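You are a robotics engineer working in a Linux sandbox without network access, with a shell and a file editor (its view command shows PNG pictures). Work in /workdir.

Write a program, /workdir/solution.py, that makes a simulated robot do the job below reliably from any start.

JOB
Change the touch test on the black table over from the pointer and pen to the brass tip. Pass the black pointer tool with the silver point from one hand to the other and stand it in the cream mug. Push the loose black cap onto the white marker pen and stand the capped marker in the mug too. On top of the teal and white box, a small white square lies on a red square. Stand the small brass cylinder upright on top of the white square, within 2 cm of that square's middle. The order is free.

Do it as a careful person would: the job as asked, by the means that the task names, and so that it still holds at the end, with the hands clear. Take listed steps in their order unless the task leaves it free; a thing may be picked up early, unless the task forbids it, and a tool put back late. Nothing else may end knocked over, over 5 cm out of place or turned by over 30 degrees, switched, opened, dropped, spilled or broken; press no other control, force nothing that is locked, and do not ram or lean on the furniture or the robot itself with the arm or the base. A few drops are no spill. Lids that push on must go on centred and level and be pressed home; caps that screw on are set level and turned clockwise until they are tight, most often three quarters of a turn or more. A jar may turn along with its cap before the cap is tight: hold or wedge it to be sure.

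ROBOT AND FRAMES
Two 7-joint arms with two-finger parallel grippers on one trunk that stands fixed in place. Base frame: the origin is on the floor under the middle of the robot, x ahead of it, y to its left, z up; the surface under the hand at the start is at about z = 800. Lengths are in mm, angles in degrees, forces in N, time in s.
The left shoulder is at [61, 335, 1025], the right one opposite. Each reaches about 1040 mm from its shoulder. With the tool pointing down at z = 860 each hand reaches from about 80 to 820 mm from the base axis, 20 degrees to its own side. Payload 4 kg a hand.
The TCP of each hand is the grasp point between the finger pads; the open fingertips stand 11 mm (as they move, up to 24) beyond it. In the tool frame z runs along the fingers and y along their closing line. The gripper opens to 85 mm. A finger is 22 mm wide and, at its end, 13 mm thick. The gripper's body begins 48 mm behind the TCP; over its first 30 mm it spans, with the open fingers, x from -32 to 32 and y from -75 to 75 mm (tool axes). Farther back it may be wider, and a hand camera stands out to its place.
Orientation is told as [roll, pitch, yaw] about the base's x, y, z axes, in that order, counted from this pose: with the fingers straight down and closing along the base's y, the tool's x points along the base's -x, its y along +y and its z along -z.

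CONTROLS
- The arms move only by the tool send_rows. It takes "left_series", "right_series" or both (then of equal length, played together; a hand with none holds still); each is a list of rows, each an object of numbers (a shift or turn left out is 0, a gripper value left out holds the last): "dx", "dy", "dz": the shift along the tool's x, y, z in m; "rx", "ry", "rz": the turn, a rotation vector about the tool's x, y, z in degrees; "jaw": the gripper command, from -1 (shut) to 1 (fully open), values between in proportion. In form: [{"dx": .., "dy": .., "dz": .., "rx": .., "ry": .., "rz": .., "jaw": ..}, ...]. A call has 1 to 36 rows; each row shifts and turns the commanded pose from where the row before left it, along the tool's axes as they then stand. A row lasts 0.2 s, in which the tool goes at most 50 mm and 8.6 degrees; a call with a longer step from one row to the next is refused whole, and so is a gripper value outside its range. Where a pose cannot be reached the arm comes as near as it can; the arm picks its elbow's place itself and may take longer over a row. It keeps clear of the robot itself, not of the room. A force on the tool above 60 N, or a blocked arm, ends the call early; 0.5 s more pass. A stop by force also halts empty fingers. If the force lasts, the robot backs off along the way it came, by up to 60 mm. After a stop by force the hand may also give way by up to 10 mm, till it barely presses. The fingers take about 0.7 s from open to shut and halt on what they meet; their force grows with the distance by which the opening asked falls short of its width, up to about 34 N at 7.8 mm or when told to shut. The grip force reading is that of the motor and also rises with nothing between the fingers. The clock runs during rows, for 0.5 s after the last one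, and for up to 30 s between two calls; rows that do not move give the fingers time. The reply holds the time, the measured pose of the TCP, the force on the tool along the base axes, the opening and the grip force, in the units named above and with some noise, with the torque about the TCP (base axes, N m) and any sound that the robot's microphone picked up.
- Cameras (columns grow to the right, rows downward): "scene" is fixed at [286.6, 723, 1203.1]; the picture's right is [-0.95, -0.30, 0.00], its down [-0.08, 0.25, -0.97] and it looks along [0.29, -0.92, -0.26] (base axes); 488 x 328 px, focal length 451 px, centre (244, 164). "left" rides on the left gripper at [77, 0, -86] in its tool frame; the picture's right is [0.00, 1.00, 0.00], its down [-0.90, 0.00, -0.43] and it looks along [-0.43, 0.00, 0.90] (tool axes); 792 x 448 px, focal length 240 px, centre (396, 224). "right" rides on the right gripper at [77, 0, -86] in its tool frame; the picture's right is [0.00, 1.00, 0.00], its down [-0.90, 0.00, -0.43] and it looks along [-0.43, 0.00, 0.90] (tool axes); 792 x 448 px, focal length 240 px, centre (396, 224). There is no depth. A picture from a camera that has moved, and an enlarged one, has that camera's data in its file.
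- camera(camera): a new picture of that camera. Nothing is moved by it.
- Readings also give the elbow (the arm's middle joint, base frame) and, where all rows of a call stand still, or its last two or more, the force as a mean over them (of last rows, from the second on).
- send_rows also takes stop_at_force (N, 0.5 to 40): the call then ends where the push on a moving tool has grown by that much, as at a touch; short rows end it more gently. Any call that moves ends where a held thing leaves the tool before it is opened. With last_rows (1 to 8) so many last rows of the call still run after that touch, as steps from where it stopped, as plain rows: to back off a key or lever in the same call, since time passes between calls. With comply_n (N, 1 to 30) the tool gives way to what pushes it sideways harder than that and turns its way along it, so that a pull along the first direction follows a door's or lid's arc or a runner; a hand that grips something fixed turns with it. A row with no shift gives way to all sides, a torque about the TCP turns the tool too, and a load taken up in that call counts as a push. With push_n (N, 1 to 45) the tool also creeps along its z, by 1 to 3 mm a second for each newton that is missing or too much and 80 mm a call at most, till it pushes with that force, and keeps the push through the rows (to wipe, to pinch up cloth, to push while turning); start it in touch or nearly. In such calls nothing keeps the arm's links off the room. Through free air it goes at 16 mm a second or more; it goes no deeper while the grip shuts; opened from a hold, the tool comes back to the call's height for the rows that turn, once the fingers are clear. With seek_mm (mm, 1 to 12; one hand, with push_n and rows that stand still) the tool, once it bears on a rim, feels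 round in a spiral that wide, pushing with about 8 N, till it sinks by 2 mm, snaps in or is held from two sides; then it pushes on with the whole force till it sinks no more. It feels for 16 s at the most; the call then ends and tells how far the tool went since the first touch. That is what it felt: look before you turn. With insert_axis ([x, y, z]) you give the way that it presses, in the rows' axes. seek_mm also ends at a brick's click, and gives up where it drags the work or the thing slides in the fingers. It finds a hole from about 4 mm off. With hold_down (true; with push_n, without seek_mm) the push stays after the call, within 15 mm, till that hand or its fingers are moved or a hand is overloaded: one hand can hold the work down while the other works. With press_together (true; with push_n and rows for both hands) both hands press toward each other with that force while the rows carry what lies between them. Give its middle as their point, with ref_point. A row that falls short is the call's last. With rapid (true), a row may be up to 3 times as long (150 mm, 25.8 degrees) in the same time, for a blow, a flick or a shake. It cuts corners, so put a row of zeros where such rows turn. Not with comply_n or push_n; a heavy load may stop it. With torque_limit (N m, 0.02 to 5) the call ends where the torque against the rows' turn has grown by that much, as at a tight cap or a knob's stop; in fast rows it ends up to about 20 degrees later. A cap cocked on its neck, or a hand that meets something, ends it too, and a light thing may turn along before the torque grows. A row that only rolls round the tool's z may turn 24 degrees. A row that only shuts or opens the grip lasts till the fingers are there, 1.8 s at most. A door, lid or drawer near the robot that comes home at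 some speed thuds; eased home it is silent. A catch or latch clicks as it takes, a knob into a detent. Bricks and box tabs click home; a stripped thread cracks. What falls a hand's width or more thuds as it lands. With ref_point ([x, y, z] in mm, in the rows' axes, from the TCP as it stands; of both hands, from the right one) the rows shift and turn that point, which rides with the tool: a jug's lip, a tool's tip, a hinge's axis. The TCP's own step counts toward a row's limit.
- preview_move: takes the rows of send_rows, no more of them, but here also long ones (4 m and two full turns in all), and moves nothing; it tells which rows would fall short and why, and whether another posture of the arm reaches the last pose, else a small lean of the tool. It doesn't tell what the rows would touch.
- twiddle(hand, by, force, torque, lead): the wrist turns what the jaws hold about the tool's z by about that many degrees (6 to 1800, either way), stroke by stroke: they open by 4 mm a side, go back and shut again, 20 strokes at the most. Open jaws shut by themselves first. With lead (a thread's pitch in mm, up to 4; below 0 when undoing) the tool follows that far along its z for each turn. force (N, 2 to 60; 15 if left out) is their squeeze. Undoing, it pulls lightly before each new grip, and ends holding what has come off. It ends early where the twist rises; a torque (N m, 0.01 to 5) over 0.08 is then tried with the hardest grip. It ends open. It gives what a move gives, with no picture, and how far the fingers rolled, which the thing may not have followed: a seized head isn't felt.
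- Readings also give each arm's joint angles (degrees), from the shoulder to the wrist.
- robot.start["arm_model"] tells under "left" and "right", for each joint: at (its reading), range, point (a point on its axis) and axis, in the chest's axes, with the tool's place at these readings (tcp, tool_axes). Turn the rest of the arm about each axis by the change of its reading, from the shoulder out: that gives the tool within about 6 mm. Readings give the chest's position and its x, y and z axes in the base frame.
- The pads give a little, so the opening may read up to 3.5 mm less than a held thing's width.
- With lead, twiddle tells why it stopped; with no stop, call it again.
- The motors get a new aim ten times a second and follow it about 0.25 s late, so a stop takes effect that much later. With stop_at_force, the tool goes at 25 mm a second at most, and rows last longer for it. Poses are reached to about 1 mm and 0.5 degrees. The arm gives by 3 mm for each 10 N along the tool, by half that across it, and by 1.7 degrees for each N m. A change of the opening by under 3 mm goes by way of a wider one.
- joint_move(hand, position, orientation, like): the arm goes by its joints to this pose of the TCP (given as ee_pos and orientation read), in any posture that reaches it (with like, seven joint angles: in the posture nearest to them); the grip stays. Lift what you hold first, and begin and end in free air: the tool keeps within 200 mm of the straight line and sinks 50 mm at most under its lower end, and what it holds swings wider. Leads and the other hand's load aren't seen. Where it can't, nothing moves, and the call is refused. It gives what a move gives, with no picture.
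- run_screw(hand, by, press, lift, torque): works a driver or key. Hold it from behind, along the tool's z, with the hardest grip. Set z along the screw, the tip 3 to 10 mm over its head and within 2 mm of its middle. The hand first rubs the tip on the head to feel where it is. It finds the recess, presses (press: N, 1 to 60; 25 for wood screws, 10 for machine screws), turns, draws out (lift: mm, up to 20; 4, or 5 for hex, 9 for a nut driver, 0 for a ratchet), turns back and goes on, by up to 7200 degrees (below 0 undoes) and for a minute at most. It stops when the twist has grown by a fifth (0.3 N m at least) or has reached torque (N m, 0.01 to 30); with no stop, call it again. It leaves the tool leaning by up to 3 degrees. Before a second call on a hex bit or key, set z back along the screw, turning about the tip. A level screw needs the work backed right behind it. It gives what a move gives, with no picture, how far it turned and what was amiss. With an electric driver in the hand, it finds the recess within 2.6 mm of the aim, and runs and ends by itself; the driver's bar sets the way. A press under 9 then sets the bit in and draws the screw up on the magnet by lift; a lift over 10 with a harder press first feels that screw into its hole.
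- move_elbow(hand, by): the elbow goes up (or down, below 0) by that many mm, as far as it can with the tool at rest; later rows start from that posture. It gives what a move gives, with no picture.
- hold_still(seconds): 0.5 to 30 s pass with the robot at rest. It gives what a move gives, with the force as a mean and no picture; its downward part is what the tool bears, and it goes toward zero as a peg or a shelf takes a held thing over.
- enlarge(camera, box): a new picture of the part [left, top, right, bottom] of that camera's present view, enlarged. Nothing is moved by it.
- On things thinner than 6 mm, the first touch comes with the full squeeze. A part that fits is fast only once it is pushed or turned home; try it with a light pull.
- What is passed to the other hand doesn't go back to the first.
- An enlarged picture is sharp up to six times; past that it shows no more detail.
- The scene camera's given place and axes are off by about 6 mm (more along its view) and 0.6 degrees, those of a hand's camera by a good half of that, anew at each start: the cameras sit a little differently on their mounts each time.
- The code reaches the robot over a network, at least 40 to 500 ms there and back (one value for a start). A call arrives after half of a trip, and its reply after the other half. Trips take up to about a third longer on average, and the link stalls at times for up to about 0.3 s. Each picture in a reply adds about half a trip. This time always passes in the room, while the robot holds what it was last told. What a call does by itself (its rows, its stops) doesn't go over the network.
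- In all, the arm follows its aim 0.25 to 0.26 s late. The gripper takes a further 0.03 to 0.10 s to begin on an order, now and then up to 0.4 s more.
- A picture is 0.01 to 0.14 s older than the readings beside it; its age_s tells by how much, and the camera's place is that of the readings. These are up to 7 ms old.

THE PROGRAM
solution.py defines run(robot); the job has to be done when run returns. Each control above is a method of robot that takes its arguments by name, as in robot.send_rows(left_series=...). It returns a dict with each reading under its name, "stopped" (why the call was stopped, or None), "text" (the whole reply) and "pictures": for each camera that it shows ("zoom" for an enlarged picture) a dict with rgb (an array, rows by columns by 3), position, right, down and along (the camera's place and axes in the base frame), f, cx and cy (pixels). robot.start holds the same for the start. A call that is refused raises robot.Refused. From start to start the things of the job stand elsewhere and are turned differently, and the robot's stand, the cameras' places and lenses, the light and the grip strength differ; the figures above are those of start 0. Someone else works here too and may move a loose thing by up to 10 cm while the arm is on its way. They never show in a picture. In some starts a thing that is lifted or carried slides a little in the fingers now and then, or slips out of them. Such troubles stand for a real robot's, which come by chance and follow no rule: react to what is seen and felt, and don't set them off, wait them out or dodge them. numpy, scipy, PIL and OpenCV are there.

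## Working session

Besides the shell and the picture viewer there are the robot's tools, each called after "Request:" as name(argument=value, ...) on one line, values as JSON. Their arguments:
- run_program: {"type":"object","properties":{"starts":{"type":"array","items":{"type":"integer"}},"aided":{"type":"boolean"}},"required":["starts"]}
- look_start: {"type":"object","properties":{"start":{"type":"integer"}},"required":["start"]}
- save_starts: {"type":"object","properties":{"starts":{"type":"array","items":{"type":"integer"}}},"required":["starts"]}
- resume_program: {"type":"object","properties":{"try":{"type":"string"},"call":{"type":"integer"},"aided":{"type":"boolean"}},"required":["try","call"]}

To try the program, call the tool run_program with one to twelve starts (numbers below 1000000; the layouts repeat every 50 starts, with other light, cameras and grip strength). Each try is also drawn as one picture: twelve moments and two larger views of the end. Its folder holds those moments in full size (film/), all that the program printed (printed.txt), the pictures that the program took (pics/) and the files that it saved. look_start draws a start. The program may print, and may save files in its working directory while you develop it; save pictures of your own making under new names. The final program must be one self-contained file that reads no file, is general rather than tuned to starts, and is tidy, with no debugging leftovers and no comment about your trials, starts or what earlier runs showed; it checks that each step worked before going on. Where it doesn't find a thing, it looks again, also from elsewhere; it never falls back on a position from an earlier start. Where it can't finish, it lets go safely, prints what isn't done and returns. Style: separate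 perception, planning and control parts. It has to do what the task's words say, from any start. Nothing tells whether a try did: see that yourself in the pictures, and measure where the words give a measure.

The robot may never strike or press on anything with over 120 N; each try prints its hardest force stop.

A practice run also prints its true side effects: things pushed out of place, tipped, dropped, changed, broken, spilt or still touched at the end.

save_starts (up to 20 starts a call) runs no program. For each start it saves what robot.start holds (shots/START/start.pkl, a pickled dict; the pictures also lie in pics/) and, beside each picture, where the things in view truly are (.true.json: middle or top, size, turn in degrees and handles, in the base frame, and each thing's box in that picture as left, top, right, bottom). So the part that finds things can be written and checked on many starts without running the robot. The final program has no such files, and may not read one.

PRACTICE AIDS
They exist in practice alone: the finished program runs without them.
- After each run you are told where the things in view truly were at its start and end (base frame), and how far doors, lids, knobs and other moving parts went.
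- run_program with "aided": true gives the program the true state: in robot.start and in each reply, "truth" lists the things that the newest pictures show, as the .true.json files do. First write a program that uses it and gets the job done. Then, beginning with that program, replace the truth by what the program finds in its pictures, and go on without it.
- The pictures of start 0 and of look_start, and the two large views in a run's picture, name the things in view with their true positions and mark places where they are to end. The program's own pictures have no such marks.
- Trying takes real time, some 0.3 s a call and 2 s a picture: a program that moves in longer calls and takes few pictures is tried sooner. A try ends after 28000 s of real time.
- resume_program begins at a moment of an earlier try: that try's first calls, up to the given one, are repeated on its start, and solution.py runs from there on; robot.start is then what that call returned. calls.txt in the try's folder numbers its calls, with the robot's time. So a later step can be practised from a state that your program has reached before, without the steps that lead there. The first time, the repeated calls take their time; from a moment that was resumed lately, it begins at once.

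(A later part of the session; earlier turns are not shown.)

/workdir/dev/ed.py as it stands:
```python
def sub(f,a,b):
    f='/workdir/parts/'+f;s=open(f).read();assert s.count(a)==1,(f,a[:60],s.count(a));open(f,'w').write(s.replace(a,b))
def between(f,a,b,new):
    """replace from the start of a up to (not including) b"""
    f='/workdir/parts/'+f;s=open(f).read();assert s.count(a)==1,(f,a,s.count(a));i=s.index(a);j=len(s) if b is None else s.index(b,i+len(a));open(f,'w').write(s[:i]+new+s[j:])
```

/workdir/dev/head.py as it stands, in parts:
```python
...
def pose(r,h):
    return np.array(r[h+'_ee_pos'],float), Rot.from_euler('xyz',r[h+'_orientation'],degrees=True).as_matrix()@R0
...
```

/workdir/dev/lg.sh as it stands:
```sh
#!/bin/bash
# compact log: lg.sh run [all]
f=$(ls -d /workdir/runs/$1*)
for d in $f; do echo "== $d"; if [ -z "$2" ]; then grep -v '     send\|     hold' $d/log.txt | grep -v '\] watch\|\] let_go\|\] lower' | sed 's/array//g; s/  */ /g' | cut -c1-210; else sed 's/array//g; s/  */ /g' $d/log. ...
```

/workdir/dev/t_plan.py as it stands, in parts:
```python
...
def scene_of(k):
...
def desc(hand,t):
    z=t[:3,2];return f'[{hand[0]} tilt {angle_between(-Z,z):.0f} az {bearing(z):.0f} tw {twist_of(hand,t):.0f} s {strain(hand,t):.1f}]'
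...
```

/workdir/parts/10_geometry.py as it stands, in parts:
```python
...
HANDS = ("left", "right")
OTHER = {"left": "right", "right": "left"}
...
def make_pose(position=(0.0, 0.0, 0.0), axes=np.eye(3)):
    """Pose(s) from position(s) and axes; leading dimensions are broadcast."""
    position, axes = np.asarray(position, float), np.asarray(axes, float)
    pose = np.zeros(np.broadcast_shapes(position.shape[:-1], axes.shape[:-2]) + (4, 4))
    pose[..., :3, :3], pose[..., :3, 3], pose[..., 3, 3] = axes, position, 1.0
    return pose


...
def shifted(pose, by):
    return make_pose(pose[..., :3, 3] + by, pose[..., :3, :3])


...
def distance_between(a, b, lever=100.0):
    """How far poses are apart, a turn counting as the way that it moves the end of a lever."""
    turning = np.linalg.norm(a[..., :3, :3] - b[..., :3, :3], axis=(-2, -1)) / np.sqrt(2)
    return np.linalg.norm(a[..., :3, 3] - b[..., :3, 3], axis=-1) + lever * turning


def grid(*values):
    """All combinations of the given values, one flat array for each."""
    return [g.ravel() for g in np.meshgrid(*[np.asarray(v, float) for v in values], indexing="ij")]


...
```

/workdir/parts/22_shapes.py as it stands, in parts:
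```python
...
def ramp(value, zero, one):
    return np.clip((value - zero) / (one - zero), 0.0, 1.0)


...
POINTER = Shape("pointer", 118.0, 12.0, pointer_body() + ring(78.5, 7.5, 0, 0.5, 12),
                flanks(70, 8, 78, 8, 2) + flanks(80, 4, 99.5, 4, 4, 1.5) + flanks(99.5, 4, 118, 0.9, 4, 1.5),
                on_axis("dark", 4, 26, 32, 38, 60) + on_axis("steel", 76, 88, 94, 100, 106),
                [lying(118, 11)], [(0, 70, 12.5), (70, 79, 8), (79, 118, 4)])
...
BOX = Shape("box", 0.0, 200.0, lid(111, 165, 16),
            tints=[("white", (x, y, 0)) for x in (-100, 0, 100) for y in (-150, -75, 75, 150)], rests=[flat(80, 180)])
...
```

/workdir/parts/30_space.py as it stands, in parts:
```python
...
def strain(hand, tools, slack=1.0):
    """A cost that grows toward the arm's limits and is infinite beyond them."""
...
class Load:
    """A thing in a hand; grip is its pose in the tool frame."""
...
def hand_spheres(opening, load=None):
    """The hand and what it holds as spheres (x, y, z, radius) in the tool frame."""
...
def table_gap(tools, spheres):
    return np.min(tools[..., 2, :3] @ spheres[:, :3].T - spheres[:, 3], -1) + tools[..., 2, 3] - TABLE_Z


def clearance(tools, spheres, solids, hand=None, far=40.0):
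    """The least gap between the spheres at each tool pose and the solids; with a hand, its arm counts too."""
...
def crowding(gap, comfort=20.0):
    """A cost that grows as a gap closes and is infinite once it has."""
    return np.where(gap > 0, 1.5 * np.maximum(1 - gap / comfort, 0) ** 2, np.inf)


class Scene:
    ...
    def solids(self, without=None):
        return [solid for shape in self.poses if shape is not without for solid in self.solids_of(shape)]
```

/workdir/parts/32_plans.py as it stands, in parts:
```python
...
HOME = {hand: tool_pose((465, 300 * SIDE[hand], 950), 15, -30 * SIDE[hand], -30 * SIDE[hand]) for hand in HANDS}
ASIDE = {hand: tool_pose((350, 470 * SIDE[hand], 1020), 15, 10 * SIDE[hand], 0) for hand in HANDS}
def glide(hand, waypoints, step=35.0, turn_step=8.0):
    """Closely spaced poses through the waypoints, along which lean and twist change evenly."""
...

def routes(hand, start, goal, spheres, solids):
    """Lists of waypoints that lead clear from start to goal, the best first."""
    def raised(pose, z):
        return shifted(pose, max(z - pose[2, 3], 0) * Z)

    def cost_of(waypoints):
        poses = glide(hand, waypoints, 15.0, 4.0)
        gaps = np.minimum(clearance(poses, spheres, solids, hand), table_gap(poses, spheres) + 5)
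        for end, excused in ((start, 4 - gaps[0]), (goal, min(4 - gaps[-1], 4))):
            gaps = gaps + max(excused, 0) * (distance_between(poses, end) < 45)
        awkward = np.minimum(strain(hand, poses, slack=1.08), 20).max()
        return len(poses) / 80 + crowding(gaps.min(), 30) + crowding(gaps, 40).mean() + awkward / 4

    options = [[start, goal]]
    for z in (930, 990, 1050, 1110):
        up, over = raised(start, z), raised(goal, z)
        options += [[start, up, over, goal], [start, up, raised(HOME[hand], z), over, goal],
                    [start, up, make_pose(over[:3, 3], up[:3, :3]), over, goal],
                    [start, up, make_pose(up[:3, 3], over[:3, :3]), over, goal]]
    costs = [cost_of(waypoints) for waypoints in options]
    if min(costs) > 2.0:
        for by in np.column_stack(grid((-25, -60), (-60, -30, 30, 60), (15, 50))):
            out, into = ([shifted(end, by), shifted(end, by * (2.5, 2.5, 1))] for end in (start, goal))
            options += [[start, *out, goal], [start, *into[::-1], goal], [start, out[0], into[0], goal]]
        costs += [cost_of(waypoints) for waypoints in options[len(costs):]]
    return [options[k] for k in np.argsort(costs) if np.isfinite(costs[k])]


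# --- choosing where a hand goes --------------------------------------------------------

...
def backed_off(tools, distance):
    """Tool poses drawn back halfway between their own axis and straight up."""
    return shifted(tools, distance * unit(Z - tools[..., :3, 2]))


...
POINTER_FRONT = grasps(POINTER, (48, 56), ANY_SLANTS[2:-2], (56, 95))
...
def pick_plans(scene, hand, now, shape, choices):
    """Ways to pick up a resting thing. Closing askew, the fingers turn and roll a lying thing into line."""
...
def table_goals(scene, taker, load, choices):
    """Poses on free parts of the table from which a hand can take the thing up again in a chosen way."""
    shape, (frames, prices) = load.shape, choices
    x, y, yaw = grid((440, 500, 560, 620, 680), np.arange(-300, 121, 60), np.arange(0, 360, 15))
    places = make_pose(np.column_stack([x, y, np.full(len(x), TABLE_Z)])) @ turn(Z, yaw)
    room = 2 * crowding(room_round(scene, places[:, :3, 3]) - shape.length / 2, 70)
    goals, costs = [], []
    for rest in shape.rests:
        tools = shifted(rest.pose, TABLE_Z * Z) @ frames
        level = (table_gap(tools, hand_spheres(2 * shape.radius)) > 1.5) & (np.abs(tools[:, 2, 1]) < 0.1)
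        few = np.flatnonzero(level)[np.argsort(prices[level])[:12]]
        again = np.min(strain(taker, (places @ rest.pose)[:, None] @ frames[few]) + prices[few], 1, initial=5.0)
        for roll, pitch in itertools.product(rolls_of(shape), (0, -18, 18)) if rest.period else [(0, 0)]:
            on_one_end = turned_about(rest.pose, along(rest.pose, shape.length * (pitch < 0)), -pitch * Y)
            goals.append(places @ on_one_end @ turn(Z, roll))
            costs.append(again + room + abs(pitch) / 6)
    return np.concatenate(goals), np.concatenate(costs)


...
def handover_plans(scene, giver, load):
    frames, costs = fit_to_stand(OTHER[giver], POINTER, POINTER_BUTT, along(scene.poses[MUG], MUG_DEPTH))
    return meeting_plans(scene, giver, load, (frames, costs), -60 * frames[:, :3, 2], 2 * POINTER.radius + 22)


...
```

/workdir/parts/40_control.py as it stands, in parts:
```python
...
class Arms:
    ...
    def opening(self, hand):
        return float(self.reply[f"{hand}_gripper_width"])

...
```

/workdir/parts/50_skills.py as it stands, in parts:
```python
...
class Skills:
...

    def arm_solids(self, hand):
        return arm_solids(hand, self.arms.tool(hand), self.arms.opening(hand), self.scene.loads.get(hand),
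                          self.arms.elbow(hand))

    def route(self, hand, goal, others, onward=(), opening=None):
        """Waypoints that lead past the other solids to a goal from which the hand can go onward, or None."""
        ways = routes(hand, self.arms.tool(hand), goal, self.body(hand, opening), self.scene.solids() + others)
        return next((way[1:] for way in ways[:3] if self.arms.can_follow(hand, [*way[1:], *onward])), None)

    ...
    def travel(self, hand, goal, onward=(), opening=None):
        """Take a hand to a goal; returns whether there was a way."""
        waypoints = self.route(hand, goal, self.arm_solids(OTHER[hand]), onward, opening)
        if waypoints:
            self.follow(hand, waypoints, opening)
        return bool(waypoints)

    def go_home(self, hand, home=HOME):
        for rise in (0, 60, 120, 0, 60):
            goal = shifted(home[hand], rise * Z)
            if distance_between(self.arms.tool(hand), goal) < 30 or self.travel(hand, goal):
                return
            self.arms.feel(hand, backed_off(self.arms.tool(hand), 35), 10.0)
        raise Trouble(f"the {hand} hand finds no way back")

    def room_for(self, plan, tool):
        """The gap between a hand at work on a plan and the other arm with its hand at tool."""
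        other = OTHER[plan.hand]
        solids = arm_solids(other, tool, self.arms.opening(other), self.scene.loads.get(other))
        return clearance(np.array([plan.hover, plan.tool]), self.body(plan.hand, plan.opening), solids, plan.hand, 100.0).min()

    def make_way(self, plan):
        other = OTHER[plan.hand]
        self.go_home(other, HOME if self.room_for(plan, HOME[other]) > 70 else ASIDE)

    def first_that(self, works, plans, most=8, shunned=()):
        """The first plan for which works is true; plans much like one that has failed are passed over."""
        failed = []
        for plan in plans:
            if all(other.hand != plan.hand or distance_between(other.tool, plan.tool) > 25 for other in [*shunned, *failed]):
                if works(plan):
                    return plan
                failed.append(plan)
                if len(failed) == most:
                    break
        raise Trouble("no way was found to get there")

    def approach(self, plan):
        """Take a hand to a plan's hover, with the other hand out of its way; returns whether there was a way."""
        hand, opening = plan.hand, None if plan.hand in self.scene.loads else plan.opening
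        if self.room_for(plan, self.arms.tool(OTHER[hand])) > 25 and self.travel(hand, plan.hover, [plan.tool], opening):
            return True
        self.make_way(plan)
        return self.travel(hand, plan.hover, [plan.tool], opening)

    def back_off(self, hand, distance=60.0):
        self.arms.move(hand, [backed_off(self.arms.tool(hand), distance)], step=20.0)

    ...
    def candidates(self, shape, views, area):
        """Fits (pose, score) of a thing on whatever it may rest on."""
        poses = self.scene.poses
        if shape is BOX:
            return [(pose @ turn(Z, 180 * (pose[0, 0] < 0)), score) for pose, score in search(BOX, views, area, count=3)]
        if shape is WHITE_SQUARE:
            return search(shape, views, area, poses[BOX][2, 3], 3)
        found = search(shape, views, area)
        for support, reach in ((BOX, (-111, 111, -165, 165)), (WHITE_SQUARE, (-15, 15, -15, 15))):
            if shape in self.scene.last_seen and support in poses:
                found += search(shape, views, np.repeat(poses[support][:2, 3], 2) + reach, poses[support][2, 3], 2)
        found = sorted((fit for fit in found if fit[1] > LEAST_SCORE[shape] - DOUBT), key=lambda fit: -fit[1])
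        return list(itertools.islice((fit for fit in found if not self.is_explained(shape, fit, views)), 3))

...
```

```bash
cd /workdir; dev/lg.sh 020_start2 | sed -n 9,60p; echo; dev/lg.sh 020_start2 all | sed -n 18,40p
```

```text
[9 10s c25] stow_pointer 
[9 10s c25] pick pointer
[11 39s c27] plan 6.2 l[844. -7. 828.] tilt 31 az -51 tw -67 85.0 o[48.5 0. 47.7] ax-120.0
[11 39s c29] TROUBLE in pick no way was found to get there
[11 39s c29] stow_pointer 
[11 39s c29] pick pointer
[11 39s c32] plan 6.2 l[844. -7. 828.] tilt 31 az -51 tw -67 85.0 o[48.5 0. 47.7] ax-120.0
[11 39s c34] TROUBLE in pick no way was found to get there
[11 39s c34] stow_pointer 
[11 39s c34] pick pointer
[11 39s c37] plan 6.2 l[844. -7. 828.] tilt 31 az -51 tw -67 85.0 o[48.5 0. 47.7] ax-120.0
[11 39s c39] TROUBLE in pick no way was found to get there
[11 39s c39] stow_marker 
[11 39s c40] pick cap
[13 55s c40] plan 0.3 l[ 446. -174. 842.] tilt 35 az -60 tw -60 44.0 o[ 5.7 -0. 3.7] ax-35.0
[17 58s c43] recognise cap True 0.7 (([ 450.7, -179.8, 821. ]), 0, -1) ([449.0, -180.0, 821.0], 0.0, 0)
[21 69s c43] pick marker
[23 74s c44] plan 0.9 r[ 572. -142. 826.] tilt 0 az 60 tw 88 44.0 o[-58. -0. 17.5] ax90.0
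[27 78s c45] recognise marker True 0.52 (([ 572. , -135. , 808.5]), 88, 0) ([572.0, -136.0, 808.0], -2.0, 90)
[32 87s c45] press_cap right
[32 87s c45] aim_cap right
[42 98s c47] held cap left 2 0.49 o[5.7 0. 3.7] ax-35.0 -> o[ 5.7 -1.3 3.7] ax-35.0 | mid [445.6 67.6 945.9] tilt 114.5 ([445.0, 66.0, 947.0], 54.0, 66)
[44 98s c47] held marker right 2 0.41 o[-57. -0. 17.5] ax90.0 -> o[-58. -0. 17.4] ax89.4 | mid [422.7 16.1 901.4] tilt 66.4 ([423.0, 16.0, 901.0], 91.0, 66)
[58 124s c48] hand_on right
[60 127s c48] bring_over left mug
[60 127s c48] plan 0.9 l[713. -67. 947.] tilt 43 az -31 tw -30 34.0 
[68 138s c50] held capped marker left 2 0.55 o[-75.7 -3.3 120. ] ax145.0 -> o[-76.7 -0.5 121.6] ax145.0 | mid [729.3 -75.7 991.4] tilt 8.2 ([729.0, -76.0, 992.0], 50.0, 8)
[70 138s c50] recognise mug True 0.63 (([739.2, -82. , 847.5]), 0, -1) ([722.0, -83.0, 847.0], -174.0, 0)
[70 138s c50] plan 0.1 l[712. -67. 949.] tilt 43 az -30 tw -30 34.0 
[76 152s c51] recognise mug True 0.47 (([738.5, -81.2, 847.5]), 0, -1) ([722.0, -83.0, 847.0], -174.0, 0)
[78 155s c51] check_mug capped marker
[88 167s c52] recognise mug True 0.5 (([740. , -81.2, 847.5]), 0, -1) ([722.0, -83.0, 847.0], -174.0, 0)
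[88 167s c54] in mug capped marker 0.37 [720.9 -74.1 869.9] tilt 14.6 ([720.0, -74.0, 871.0], 50.0, 15)
[88 167s c54] set_brass 
[88 167s c54] pick brass cylinder
[90 173s c54] plan 0.5 l[492. 126. 835.] tilt 30 az 0 tw 0 52.0 o[ 7.5 0. -1.3] ax-30.0
[94 176s c55] recognise brass cylinder True 0.75 (([497.2, 126.2, 820. ]), 0, -1) ([497.0, 126.0, 820.0], 133.0, 0)
[98 184s c55] bring_over left white square
[98 184s c55] plan 1.7 l[635. 190. 932.] tilt 30 az 0 tw 0 41.0 
[106 193s c57] held brass cylinder left 2 0.57 o[ 7.5 0. -1.3] ax-30.0 -> o[ 8.5 -0.5 -1.6] ax-31.6 | mid [640.1 190.7 952.6] tilt 177.6 ([640.0, 191.0, 952.0], 133.0, 0)
[108 193s c57] recognise white square True 0.31 (([640.5, 190.8, 897. ]), 0, 1) ([640.0, 190.0, 894.0], 0.0, 0)
[108 193s c57] plan 1.4 l[634. 190. 931.] tilt 32 az 3 tw -0 41.0 
[113 204s c57] check_square 
[119 210s c59] recognise brass cylinder True 0.53 (([641.8, 192.2, 917. ]), 0, -1) ([641.0, 192.0, 917.0], 133.0, 0)
[119 210s c59] recognise white square True 0.46 (([640. , 190.2, 897. ]), 0, 1) ([640.0, 190.0, 894.0], 0.0, 0)
[119 210s c59] stow_pointer 
[119 210s c59] pick pointer
[119 210s c61] plan 6.3 l[844. -7. 828.] tilt 31 az -51 tw -67 85.0 o[48.5 0. 47.7] ax-120.0
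[123 219s c63] recognise pointer True 0.67 (([850., -12., 811.]), 68, 0) ([850.0, -12.0, 811.0], 68.0, 0)
[129 230s c63] take_over_pointer left
[129 230s c71] TROUBLE in take_over_pointer no way was found to get there
[129 230s c71] stow_pointer 

[11 39s c27] plan 6.2 l[844. -7. 828.] tilt 31 az -51 tw -67 85.0 o[48.5 0. 47.7] ax-120.0
[11 39s c29] TROUBLE in pick no way was found to get there
[11 39s c29] stow_pointer 
[11 39s c29] pick pointer
[11 39s c32] plan 6.2 l[844. -7. 828.] tilt 31 az -51 tw -67 85.0 o[48.5 0. 47.7] ax-120.0
[11 39s c34] TROUBLE in pick no way was found to get there
[11 39s c34] stow_pointer 
[11 39s c34] pick pointer
[11 39s c37] plan 6.2 l[844. -7. 828.] tilt 31 az -51 tw -67 85.0 o[48.5 0. 47.7] ax-120.0
[11 39s c39] TROUBLE in pick no way was found to get there
[11 39s c39] stow_marker 
[11 39s c40] pick cap
[13 55s c40] send 7 r[ 350. -470. 1020.] tilt 15 az -9 tw 0 w 85.2 0.0 F [-0.1, -0.5, 0.1] q [-11, -7, 18, 120, -4, 53, 31] de 15 
[13 55s c40] plan 0.3 l[ 446. -174. 842.] tilt 35 az -60 tw -60 44.0 o[ 5.7 -0. 3.7] ax-35.0
[15 58s c40] send 10 l[ 436. -156. 909.] tilt 35 az -60 tw -60 w 44.9 0.1 F [0.3, 0.0, 0.0] q [35, 33, -21, 103, 26, 12, -13] de 62 
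[17 58s c43] recognise cap True 0.7 (([ 450.7, -179.8, 821. ]), 0, -1) ([449.0, -180.0, 821.0], 0.0, 0)
[18 62s c43] send 3 l[ 441. -163. 884.] tilt 35 az -60 tw -60 w 44.9 0.0 F [-0.5, -0.4, -0.2] q [37, 36, -18, 103, 27, 8, -14] de 52 
[19 66s c43] send 12 5.0 l[ 447. -174. 842.] tilt 35 az -60 tw -60 w 44.9 0.1 F [0.0, 0.0, 0.4] q [41, 41, -12, 102, 27, 3, -15] de 43 
[20 67s c43] send 2 l[ 447. -174. 842.] tilt 35 az -60 tw -60 w 20.0 27.3 F [0.4, 0.6, -0.2] q [41, 41, -12, 102, 27, 3, -15] de 43 
[21 69s c43] send 5 l[ 441. -164. 890.] tilt 35 az -60 tw -60 w 20.0 28.2 F [-0.1, 0.5, -0.9] q [37, 36, -19, 102, 26, 10, -14] de 58 
[21 69s c43] pick marker
[23 74s c44] send 17 l[464. 300. 950.] tilt 15 az -31 tw -30 w 20.0 28.3 F [-0.5, 0.0, 0.5] q [-37, 16, -43, 114, 6, 40, 23] de 67 
[23 74s c44] plan 0.9 r[ 572. -142. 826.] tilt 0 az 60 tw 88 44.0 o[-58. -0. 17.5] ax90.0
```

```bash
cd /workdir; dev/lg.sh 020_start6 | sed -n 9,200p | cut -c1-190 | grep -v 'plan 0\.\|plan 1\.'
```

```text
[9 9s c24] stow_pointer 
[9 9s c24] pick pointer
[11 35s c25] plan 2.0 r[794. -63. 828.] tilt 30 az 69 tw 69 56.0 o[48.5 0. 47.7] ax-120.0
[15 39s c26] recognise pointer True 0.56 (([796.2, -56. , 811. ]), -100, 0) ([796.0, -56.0, 811.0], -100.0, 0)
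[21 49s c27] take_over_pointer right
[30 58s c29] held pointer right 2 0.47 o[47.6 0. 47.2] ax-120.0 -> o[48. 0.6 47.2] ax-119.4 | mid [419.9 6.6 892.2] tilt 88.9 ([420.0, 7.0, 892.0], -118.0, 10)
[33 65s c29] hand_on right
[35 68s c29] bring_over left mug
[35 68s c30] plan 2.7 l[ 619. -248. 921.] tilt 54 az -60 tw -60 40.0 
[45 85s c33] held pointer left 2 0.40 o[ 9.7 -0.3 5. ] ax-50.1 -> o[10.9 0.2 5.2] ax-48.3 | mid [ 626.9 -263.1 991.3] tilt 174.1 ([627.0, -262.0, 991.0], -58.0, 96)
[47 85s c33] recognise mug True 0.61 (([ 630.2, -267. , 847.5]), 0, -1) ([629.0, -249.0, 847.0], 94.0, 0)
[52 97s c34] recognise mug True 0.65 (([ 629.8, -267.5, 847.5]), 0, -1) ([629.0, -249.0, 847.0], 94.0, 0)
[54 100s c34] check_mug pointer
[64 111s c35] recognise mug True 0.59 (([ 630. , -267. , 847.5]), 0, -1) ([629.0, -249.0, 847.0], 94.0, 0)
[64 111s c41] in mug pointer 0.26 [ 630.9 -260.1 860.9] tilt 144.4 ([632.0, -264.0, 858.0], 116.0, 59)
[64 111s c41] stow_marker 
[64 111s c42] pick cap
[70 123s c46] recognise cap True 0.58 (([ 501.3, -130.5, 821. ]), 0, -1) ([499.0, -130.0, 821.0], 0.0, 0)
[74 134s c46] pick marker
[80 141s c48] recognise marker True 0.49 (([621.8, -85.5, 808.5]), 88, 0) ([622.0, -86.0, 808.0], -2.0, 90)
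[86 151s c48] press_cap right
[86 151s c48] aim_cap right
[91 157s c49] TROUBLE in aim_cap the left hand did not get through: stopped in row 7 (right hand): the held thing left the tool; the commanded pose is now the measured one
[94 161s c49] stow_marker 
[94 161s c49] pick marker
[100 165s c51] recognise marker True 0.43 (([360.4, -21.8, 808.5]), 26, 0) ([360.0, -22.0, 809.0], 118.0, 90)
[104 168s c52] recognise marker True 0.47 (([359.6, -21.8, 808.5]), 27, 0) ([360.0, -22.0, 809.0], 118.0, 90)
[111 179s c52] press_cap right
[111 179s c52] aim_cap right
[121 188s c54] held cap left 2 0.50 o[ 7.1 -0. 4.9] ax-45.0 -> o[6.9 1.3 3.3] ax-44.2 | mid [445.3 74.3 930.7] tilt 108.5 ([444.0, 75.0, 931.0], -20.0, 73)
[123 188s c54] held marker right 2 0.43 o[-57. -0. 17.5] ax90.0 -> o[-57.5 -0. 17. ] ax90.6 | mid [423.8 12.4 898. ] tilt 73.0 ([424.0, 13.0, 897.0], 111.0, 73)
[138 212s c54] hand_on right
[140 215s c55] bring_over left mug
[140 215s c55] plan 2.8 l[ 606. -272. 947.] tilt 44 az -42 tw -39 34.0 
[150 228s c57] held capped marker left 2 0.45 o[-92. -2.7 105.1] ax135.8 -> o[-92.5 -3.9 104. ] ax135.8 | mid [ 610.4 -277.6 994.2] tilt 0.4 ([609.0, -279.0, 993.0], 62.0, 2)
[152 228s c57] recognise mug True 0.49 (([ 630.2, -267.5, 847.5]), 0, -1) ([629.0, -249.0, 847.0], 94.0, 0)
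[156 239s c58] recognise mug True 0.59 (([ 630. , -268. , 847.5]), 0, -1) ([629.0, -249.0, 847.0], 95.0, 0)
[158 242s c58] check_mug capped marker
[168 252s c60] recognise mug True 0.48 (([ 630. , -267.2, 847.5]), 0, -1) ([629.0, -249.0, 847.0], 95.0, 0)
[168 252s c61] in mug capped marker 0.29 [ 609.6 -282.3 872.4] tilt 0.2 ([610.0, -282.0, 871.0], 63.0, 0)
[168 252s c61] set_brass 
[168 252s c61] pick brass cylinder
[172 258s c62] recognise brass cylinder True 0.79 (([860. , -5.2, 820. ]), 0, -1) ([860.0, -5.0, 820.0], 31.0, 0)
[179 269s c62] bring_over right white square
[179 269s c62] plan 2.0 r[683. 235. 929.] tilt 50 az 30 tw 30 41.0 
[183 274s c63] TROUBLE in approach the right hand did not get through: stopped in row 10 (right hand): the held thing left the tool; the commanded pose is now the measured one
[185 276s c63] set_brass 
[190 284s c64] recognise brass cylinder True 0.59 (([881.4, -14.9, 812.5]), 179, 0) ([882.0, -15.0, 813.0], 88.0, 90)
[190 284s c64] pick brass cylinder
[190 284s c65] plan 4.8 l[869. -12. 828.] tilt 40 az -13 tw -13 56.0 o[15.3 0. 32.5] ax-130.0
[194 288s c66] recognise brass cylinder True 0.66 (([881.9, -14.9, 812.5]), 178, 0) ([882.0, -15.0, 813.0], 88.0, 90)
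[199 297s c66] lay_down left left
[199 297s c67] plan 2.4 l[491. 51. 828.] tilt 40 az 45 tw 45 41.0 
[201 301s c67] TROUBLE in approach the left hand did not get through: stopped in row 7 (left hand): the held thing left the tool; the commanded pose is now the measured one
[203 304s c67] set_brass 
[208 311s c69] recognise brass cylinder True 0.54 (([878. , -27.7, 812.5]), 153, 0) ([878.0, -27.0, 813.0], 64.0, 90)
[208 311s c69] pick brass cylinder
[210 315s c69] plan 4.8 l[867. -22. 828.] tilt 40 az -27 tw -27 52.0 o[15.3 0. 32.5] ax-130.0
[214 319s c70] recognise brass cylinder True 0.63 (([879. , -27.7, 812.5]), 153, 0) ([878.0, -27.0, 813.0], 64.0, 90)
[220 328s c70] lay_down left left
[220 328s c72] plan 2.4 l[491. 51. 828.] tilt 40 az 45 tw 45 41.0 
[227 342s c73] recognise brass cylinder True 0.5 (([501.7, 58. , 812.5]), -135, 0) ([501.0, 57.0, 813.0], 135.0, 90)
[227 342s c73] pick brass cylinder
[227 342s c73] plan 3.0 l[500. 56. 827.] tilt 10 az 45 tw 45 52.0 o[19.7 0. 18.1] ax-100.0
[231 345s c74] recognise brass cylinder True 0.64 (([500.9, 57. , 812.5]), -135, 0) ([501.0, 57.0, 813.0], 135.0, 90)
[236 354s c74] lay_down left left
[242 363s c76] recognise brass cylinder True 0.46 (([501.7, 58.9, 812.5]), -135, 0) ([501.0, 59.0, 813.0], 134.0, 90)
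[242 363s c76] pick brass cylinder
[242 363s c77] plan 3.0 l[500. 57. 827.] tilt 10 az 45 tw 45 52.0 o[19.7 0. 18.1] ax-100.0
[246 365s c77] recognise brass cylinder True 0.64 (([501.7, 58.4, 812.5]), -135, 0) ([501.0, 59.0, 813.0], 134.0, 90)
[252 374s c78] lay_down left left
[259 384s c80] recognise brass cylinder True 0.46 (([502.2, 57.5, 812.5]), -135, 0) ([502.0, 58.0, 813.0], 135.0, 90)
[259 384s c80] TROUBLE in set_brass no usable grasp of the brass cylinder was found
[259 384s c80] set_brass 
[259 384s c80] pick brass cylinder
[259 384s c80] plan 3.0 l[500. 56. 827.] tilt 10 az 45 tw 45 52.0 o[19.7 0. 18.1] ax-100.0
[263 387s c81] recognise brass cylinder True 0.64 (([502.2, 57.5, 812.5]), -135, 0) ([502.0, 58.0, 813.0], 135.0, 90)
[268 395s c81] lay_down left left
[275 405s c83] recognise brass cylinder True 0.46 (([498.6, 59.4, 812.5]), -135, 0) ([498.0, 60.0, 813.0], 134.0, 90)
[275 405s c83] pick brass cylinder
[275 405s c84] plan 3.0 l[497. 58. 827.] tilt 10 az 45 tw 45 52.0 o[19.7 0. 18.1] ax-100.0
[279 407s c85] recognise brass cylinder True 0.63 (([498.8, 59.7, 812.5]), -136, 0) ([498.0, 60.0, 813.0], 134.0, 90)
[283 415s c85] lay_down left left
[289 424s c87] recognise brass cylinder True 0.51 (([586. , 121.8, 892.5]), -89, 0) ([504.0, 57.0, 813.0], 135.0, 90)
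[289 424s c87] pick brass cylinder
[289 424s c88] plan 2.5 l[583. 136. 903.] tilt 42 az -72 tw 85 52.0 o[11.5 0. 5. ] ax-50.0
[294 429s c89] recognise brass cylinder True 0.45 (([504.8, 56.5, 812.5]), -135, 0) ([504.0, 57.0, 813.0], 135.0, 90)
[294 429s c89] plan 3.1 l[503. 55. 827.] tilt 10 az 45 tw 45 52.0 o[19.7 0. 18.1] ax-100.0
[298 434s c90] recognise brass cylinder True 0.64 (([503.8, 56.8, 812.5]), -135, 0) ([504.0, 57.0, 813.0], 135.0, 90)
[302 442s c90] lay_down left left
[308 455s c97] recognise brass cylinder True 0.57 (([586. , 119.2, 892.5]), -94, 0) ([497.0, 63.0, 813.0], 135.0, 90)
[308 455s c97] TROUBLE in set_brass no usable grasp of the brass cylinder was found
[308 455s c97] set_brass 
[308 455s c97] pick brass cylinder
[308 455s c98] plan 2.4 l[584. 134. 903.] tilt 42 az -76 tw 81 52.0 o[11.5 0. 5. ] ax-50.0
[314 461s c100] recognise brass cylinder False -0.02 (([586. , 119.2, 892.5]), -94, 0) ([497.0, 63.0, 813.0], 135.0, 90)
[314 461s c100] TROUBLE in confirm the brass cylinder is no longer where it was
[314 461s c100] set_brass 
[317 466s c102] recognise brass cylinder True 0.52 (([497.2, 63. , 812.5]), -136, 0) ([497.0, 63.0, 813.0], 135.0, 90)
[317 466s c102] pick brass cylinder
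[319 472s c104] plan 3.1 r[495. 61. 827.] tilt 10 az 44 tw 44 52.0 o[19.7 0. 18.1] ax-100.0
[323 474s c105] recognise brass cylinder True 0.6 (([496.7, 63.5, 812.5]), -135, 0) ([497.0, 63.0, 813.0], 135.0, 90)
[327 483s c105] lay_down right right
[334 495s c109] recognise brass cylinder True 0.44 (([438. , -5.5, 812.5]), 150, 0) ([438.0, -5.0, 813.0], 60.0, 90)
[334 495s c109] pick brass cylinder
[338 499s c111] recognise brass cylinder True 0.63 (([438.7, -5.5, 812.5]), 149, 0) ([438.0, -5.0, 813.0], 60.0, 90)
[343 508s c111] bring_over right white square
[343 508s c111] plan 2.0 r[676. 231. 932.] tilt 60 az 30 tw 30 41.0 
[353 521s c114] held brass cylinder right 2 0.60 o[13. 0. 12.2] ax-60.0 -> o[13.4 -0.9 11.8] ax-58.4 | mid [690.8 240.2 953.8] tilt 177.7 ([691.0, 240.0, 952.0], -163.0, 0)
[355 521s c114] recognise white square True 0.35 (([690., 240., 897.]), 0, 1) ([690.0, 240.0, 894.0], 0.0, 0)
[361 532s c115] check_square 
[367 539s c116] recognise brass cylinder True 0.68 (([690.2, 242.2, 917. ]), 0, -1) ([690.0, 241.0, 917.0], -163.0, 0)
[367 539s c117] recognise white square True 0.57 (([690. , 239.5, 897. ]), 0, 1) ([690.0, 240.0, 894.0], 0.0, 0)
[369 544s c117] END ['pointer', 'brass cylinder', 'capped marker']
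```

```bash
cd /workdir/dev; cat > e1.py <<'EOF'
from ed import *
f='32_plans.py'
between(f,'def routes(','# --- choosing where','''def threaded(hand, start, goal, toll, step=20.0, patience=900):
    """Waypoints of a search in short steps through tight places; toll(poses) is the cost of passing them."""
    turning = glide(hand, [start, goal], turn_step=2.0)[:, :3, :3]
    moves = np.column_stack(grid(*[(-1, 0, 1)] * 3))
    queue, seen = [(0.0, 0.0, ((0, 0, 0),))], {(0, 0, 0)}

    def poses_at(cells):
        points = start[:3, 3] + step * np.array(cells)
        gone, left = (np.linalg.norm(points - end[:3, 3], axis=1) for end in (start, goal))
        share = ramp(gone / (gone + left + 1e-9), 0.3, 0.7)
        return make_pose(points, turning[np.round(share * (len(turning) - 1)).astype(int)]), left / step

    while queue and patience:
        _, cost, way = heapq.heappop(queue)
        if poses_at(way[-1:])[1][0] < 1:
            return [*poses_at(way)[0], goal]
        cells = [cell for cell in map(tuple, way[-1] + moves) if cell not in seen]
        seen.update(cells)
        if cells:
            poses, left = poses_at(cells)
            costs = cost + np.linalg.norm(np.subtract(cells, way[-1]), axis=1) * (1 + toll(poses))
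            for k in np.flatnonzero(np.isfinite(costs)):
                heapq.heappush(queue, (costs[k] + 3 * left[k], costs[k], (*way, cells[k])))
        patience -= 1
    return [start, goal]


def routes(hand, start, goal, spheres, solids):
    """Lists of waypoints that lead clear from start to goal, the best first."""
    def raised(pose, z):
        return shifted(pose, max(z - pose[2, 3], 0) * Z)

    def plain_gaps(poses):
        return np.minimum(clearance(poses, spheres, solids, hand), table_gap(poses, spheres) + 5)

    def gaps_at(poses):
        """Gaps, with the tightness of either end excused close to that end."""
        return plain_gaps(poses) + sum(excused * (distance_between(poses, end) < 45) for end, excused in ends)

    def cost_of(waypoints):
        poses = glide(hand, waypoints, 15.0, 4.0)
        gaps, awkward = gaps_at(poses), np.minimum(strain(hand, poses, slack=1.08), 20).max()
        return len(poses) / 80 + crowding(gaps.min(), 30) + crowding(gaps, 40).mean() + awkward / 4

    first, last = plain_gaps(np.array([start, goal]))
    if last <= 0:
        return []
    ends = [(start, max(4 - first, 0)), (goal, max(4 - last, 0))]
    options = [[start, goal]]
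    for z in (930, 990, 1050, 1110):
        up, over = raised(start, z), raised(goal, z)
        options += [[start, up, over, goal], [start, up, raised(HOME[hand], z), over, goal],
                    [start, up, make_pose(over[:3, 3], up[:3, :3]), over, goal],
                    [start, up, make_pose(up[:3, 3], over[:3, :3]), over, goal]]
    costs = [cost_of(waypoints) for waypoints in options]
    if min(costs) > 4.0:
        def toll(poses):
            return 4 * crowding(gaps_at(poses) - 2, 30) + strain(hand, poses, slack=1.04)

        tight_first = first < last
        way = threaded(hand, *((start, goal) if tight_first else (goal, start)), toll)
        options.append(way if tight_first else way[::-1])
        costs.append(cost_of(options[-1]))
    return [options[k] for k in np.argsort(costs) if np.isfinite(costs[k])]


''')
between(f,'''        again = np.min(strain(taker''','''        for roll, pitch in''','''        tools = (places @ rest.pose)[:, None] @ frames[few]
        efforts = strain(taker, tools) + prices[few]
        again = np.full(len(places), 5.0)
        if len(few):
            easiest = tools[np.arange(len(places)), efforts.argmin(1)]
            gaps = clearance(easiest, hand_spheres(2 * shape.radius + 24), scene.solids(), taker)
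            again = np.minimum(again, efforts.min(1) + crowding(gaps - 10, 30))
''')
f='50_skills.py'
sub(f,'((BOX, (-111, 111, -165, 165)), ','((BOX, (-98, 98, -152, 152)), ')
between(f,'    def make_way(self, plan):','    def first_that','''    def make_way(self, plan):
        other = OTHER[plan.hand]
        self.go_home(other, HOME if self.room_for(plan, HOME[other]) > 70 else ASIDE)

''')
EOF
python3 e1.py; cat > t_route.py <<'EOF'
from t_plan import *
def show(h,a,b,sp,so):
    t=time.time();r=routes(h,a,b,sp,so);t=time.time()-t
    print('   routes',len(r),round(t,1),'s',len(r[0]) if r else '',np.round(clearance(glide(h,r[0],15,4),sp,so,h)).astype(int) if r else '')
    if r and len(r[0])>6:print('      ',[w[:3,3].round().astype(int).tolist() for w in r[0][::3]])
for k in map(int,sys.argv[1:]):
    s=scene_of(k)
    for h in HANDS:
        g=pick_plans(s,h,HOME[h],POINTER,POINTER_FRONT)
        for p in itertools.islice(g,1):
            oa=arm_solids(OTHER[h],HOME[OTHER[h]],85)
            print(k,round(p.cost,1),desc(h,p.tool))
            show(h,HOME[h],p.hover,hand_spheres(p.opening),s.solids()+oa)
            ld=Load(POINTER,p.grip);P=s.poses.pop(POINTER)
            m=next(handover_plans(s,h,ld))
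            show(h,backed_off(shifted(p.tool,10*Z),40),m.tool,hand_spheres(24,ld),s.solids()+oa)
            s.poses[POINTER]=P
EOF
python3 t_route.py 2 1 8
```

```text
2 6.4 [l tilt 31 az -50 tw -66 s 1.0]
   routes 1 1.1 s 23 [40 40 40 40 40 40 40 40 40 40 40 40 39 38 38 38 37 31 27 23 28 36 35 34 34 36 39 34 30 30 31 28 32 28 25 25 19 18 12 11  8  8  8  7  8  5  3  2]
       [[465, 300, 950], [472, 247, 935], [512, 187, 935], [572, 127, 935], [632, 67, 935], [692, 7, 915], [752, 27, 895], [812, 27, 875]]
   routes 1 0.9 s 24 [ 9 14 12 11 12 14 11 11 16 23 30 29 29 29 29 29 30 29 29 29 29 31 34 39 40 40 40 39 37 40 40 40 40 40 40 40 40 40 40 40 40 40 40 40 40 40 40 40]
       [[837, 1, 876], [797, -39, 936], [737, -59, 956], [677, -59, 956], [617, -59, 956], [557, -59, 936], [497, -59, 916], [437, -59, 916]]
1 5.4 [l tilt 41 az -27 tw -39 s 0.9]
   routes 1 0.7 s 24 [40 40 40 40 40 40 40 40 40 40 40 40 40 40 40 40 37 36 36 33 30 31 31 33 34 35 39 39 39 36 34 32 32 31 30 29 29 26 26 24 27 27 32 31 27 22 13  5]
       [[465, 300, 950], [514, 288, 953], [574, 288, 953], [634, 268, 953], [694, 248, 953], [754, 188, 953], [814, 128, 933], [874, 88, 913]]
   routes 1 0.6 s 24 [17 22 24 29 32 30 31 37 35 33 32 32 29 28 28 31 30 28 27 25 30 36 34 32 31 30 30 30 31 29 25 22 29 35 35 35 36 37 38 38 32 27 33 39 40 40 40]
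       [[923, 83, 875], [863, 23, 895], [803, 23, 895], [743, 3, 895], [683, 3, 915], [623, 3, 915], [563, 3, 935], [503, 3, 915]]
8 5.5 [l tilt 41 az -38 tw -50 s 0.9]
   routes 2 0.3 s 2 [40 40 40 40 40 40 40 40 39 37 35 31 24 17 14 12 17 22 20 18 16 14 10  8  7  8 10 13 15 13 13 14 17 22 27 32]
   routes 3 0.4 s 2 [37 34 27 25 24 24 26 25 25 24 24 25 26 26 28 32 34 35 37 39 40 40 40 40 40 40 40 40 40 40 40 40]
8 5.1 [r tilt 41 az 52 tw 64 s 1.0]
   routes 16 0.3 s 4 [40 40 40 40 40 40 40 40 40 40 40 40 40 40 40 40 40 40 40 40 40 40 40 40 40 40 40 40 40 40 40 40 40 40 40 40 40 40 40 40 40 35 24]
   routes 15 0.5 s 4 [18 26 36 40 40 40 40 40 40 40 40 38 37 37 30 23 18 16 14 13 14 19 24 24 26 31 38 36 34 32 32 34 38 38 37 37 37 36 36 36 35 35 34 34 37 40 40 40 40 40 40 40 40 40 40 40 38]
```

```bash
cd /workdir/dev; cat > e1.py <<'EOF'
from ed import *
f='32_plans.py'
sub(f,'    if min(costs) > 4.0:','    if min(costs) > 1.8:')
f='50_skills.py'
between(f,'    def arm_solids(self, hand):','    def route(','''    def arm_solids(self, hand, tool=None):
        """An arm as an obstacle, where it is or with its hand at tool."""
        tool, elbow = (self.arms.tool(hand), self.arms.elbow(hand)) if tool is None else (tool, None)
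        return arm_solids(hand, tool, self.arms.opening(hand), self.scene.loads.get(hand), elbow)

''')
between(f,'    def room_for(self, plan, tool):','    def first_that','''    def room_for(self, plan, tool):
        """The gap between a hand at work on a plan and the other arm with its hand at tool."""
        body, other = self.body(plan.hand, plan.opening), self.arm_solids(OTHER[plan.hand], tool)
        return clearance(np.array([plan.hover, plan.tool]), body, other, plan.hand, 100.0).min()

    def make_way(self, plan):
        other = OTHER[plan.hand]
        self.go_home(other, HOME if self.room_for(plan, HOME[other]) > 70 else ASIDE)

''')
between(f,'''        hand, opening = plan.hand, None if plan.hand in''','    def back_off','''        hand, other = plan.hand, OTHER[plan.hand]
        onward = [plan.tool], None if hand in self.scene.loads else plan.opening
        if self.room_for(plan, self.arms.tool(other)) > 25 and self.travel(hand, plan.hover, *onward):
            return True
        for home, room in ((HOME, 70), (ASIDE, 10)):
            if self.room_for(plan, home[other]) > room and self.route(hand, plan.hover, self.arm_solids(other, home[other]), *onward):
                self.go_home(other, home)
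                return self.travel(hand, plan.hover, *onward)
        return False

''')
EOF
python3 e1.py; cd ..; dev/build.sh
```

```text
2259 solution.py
```

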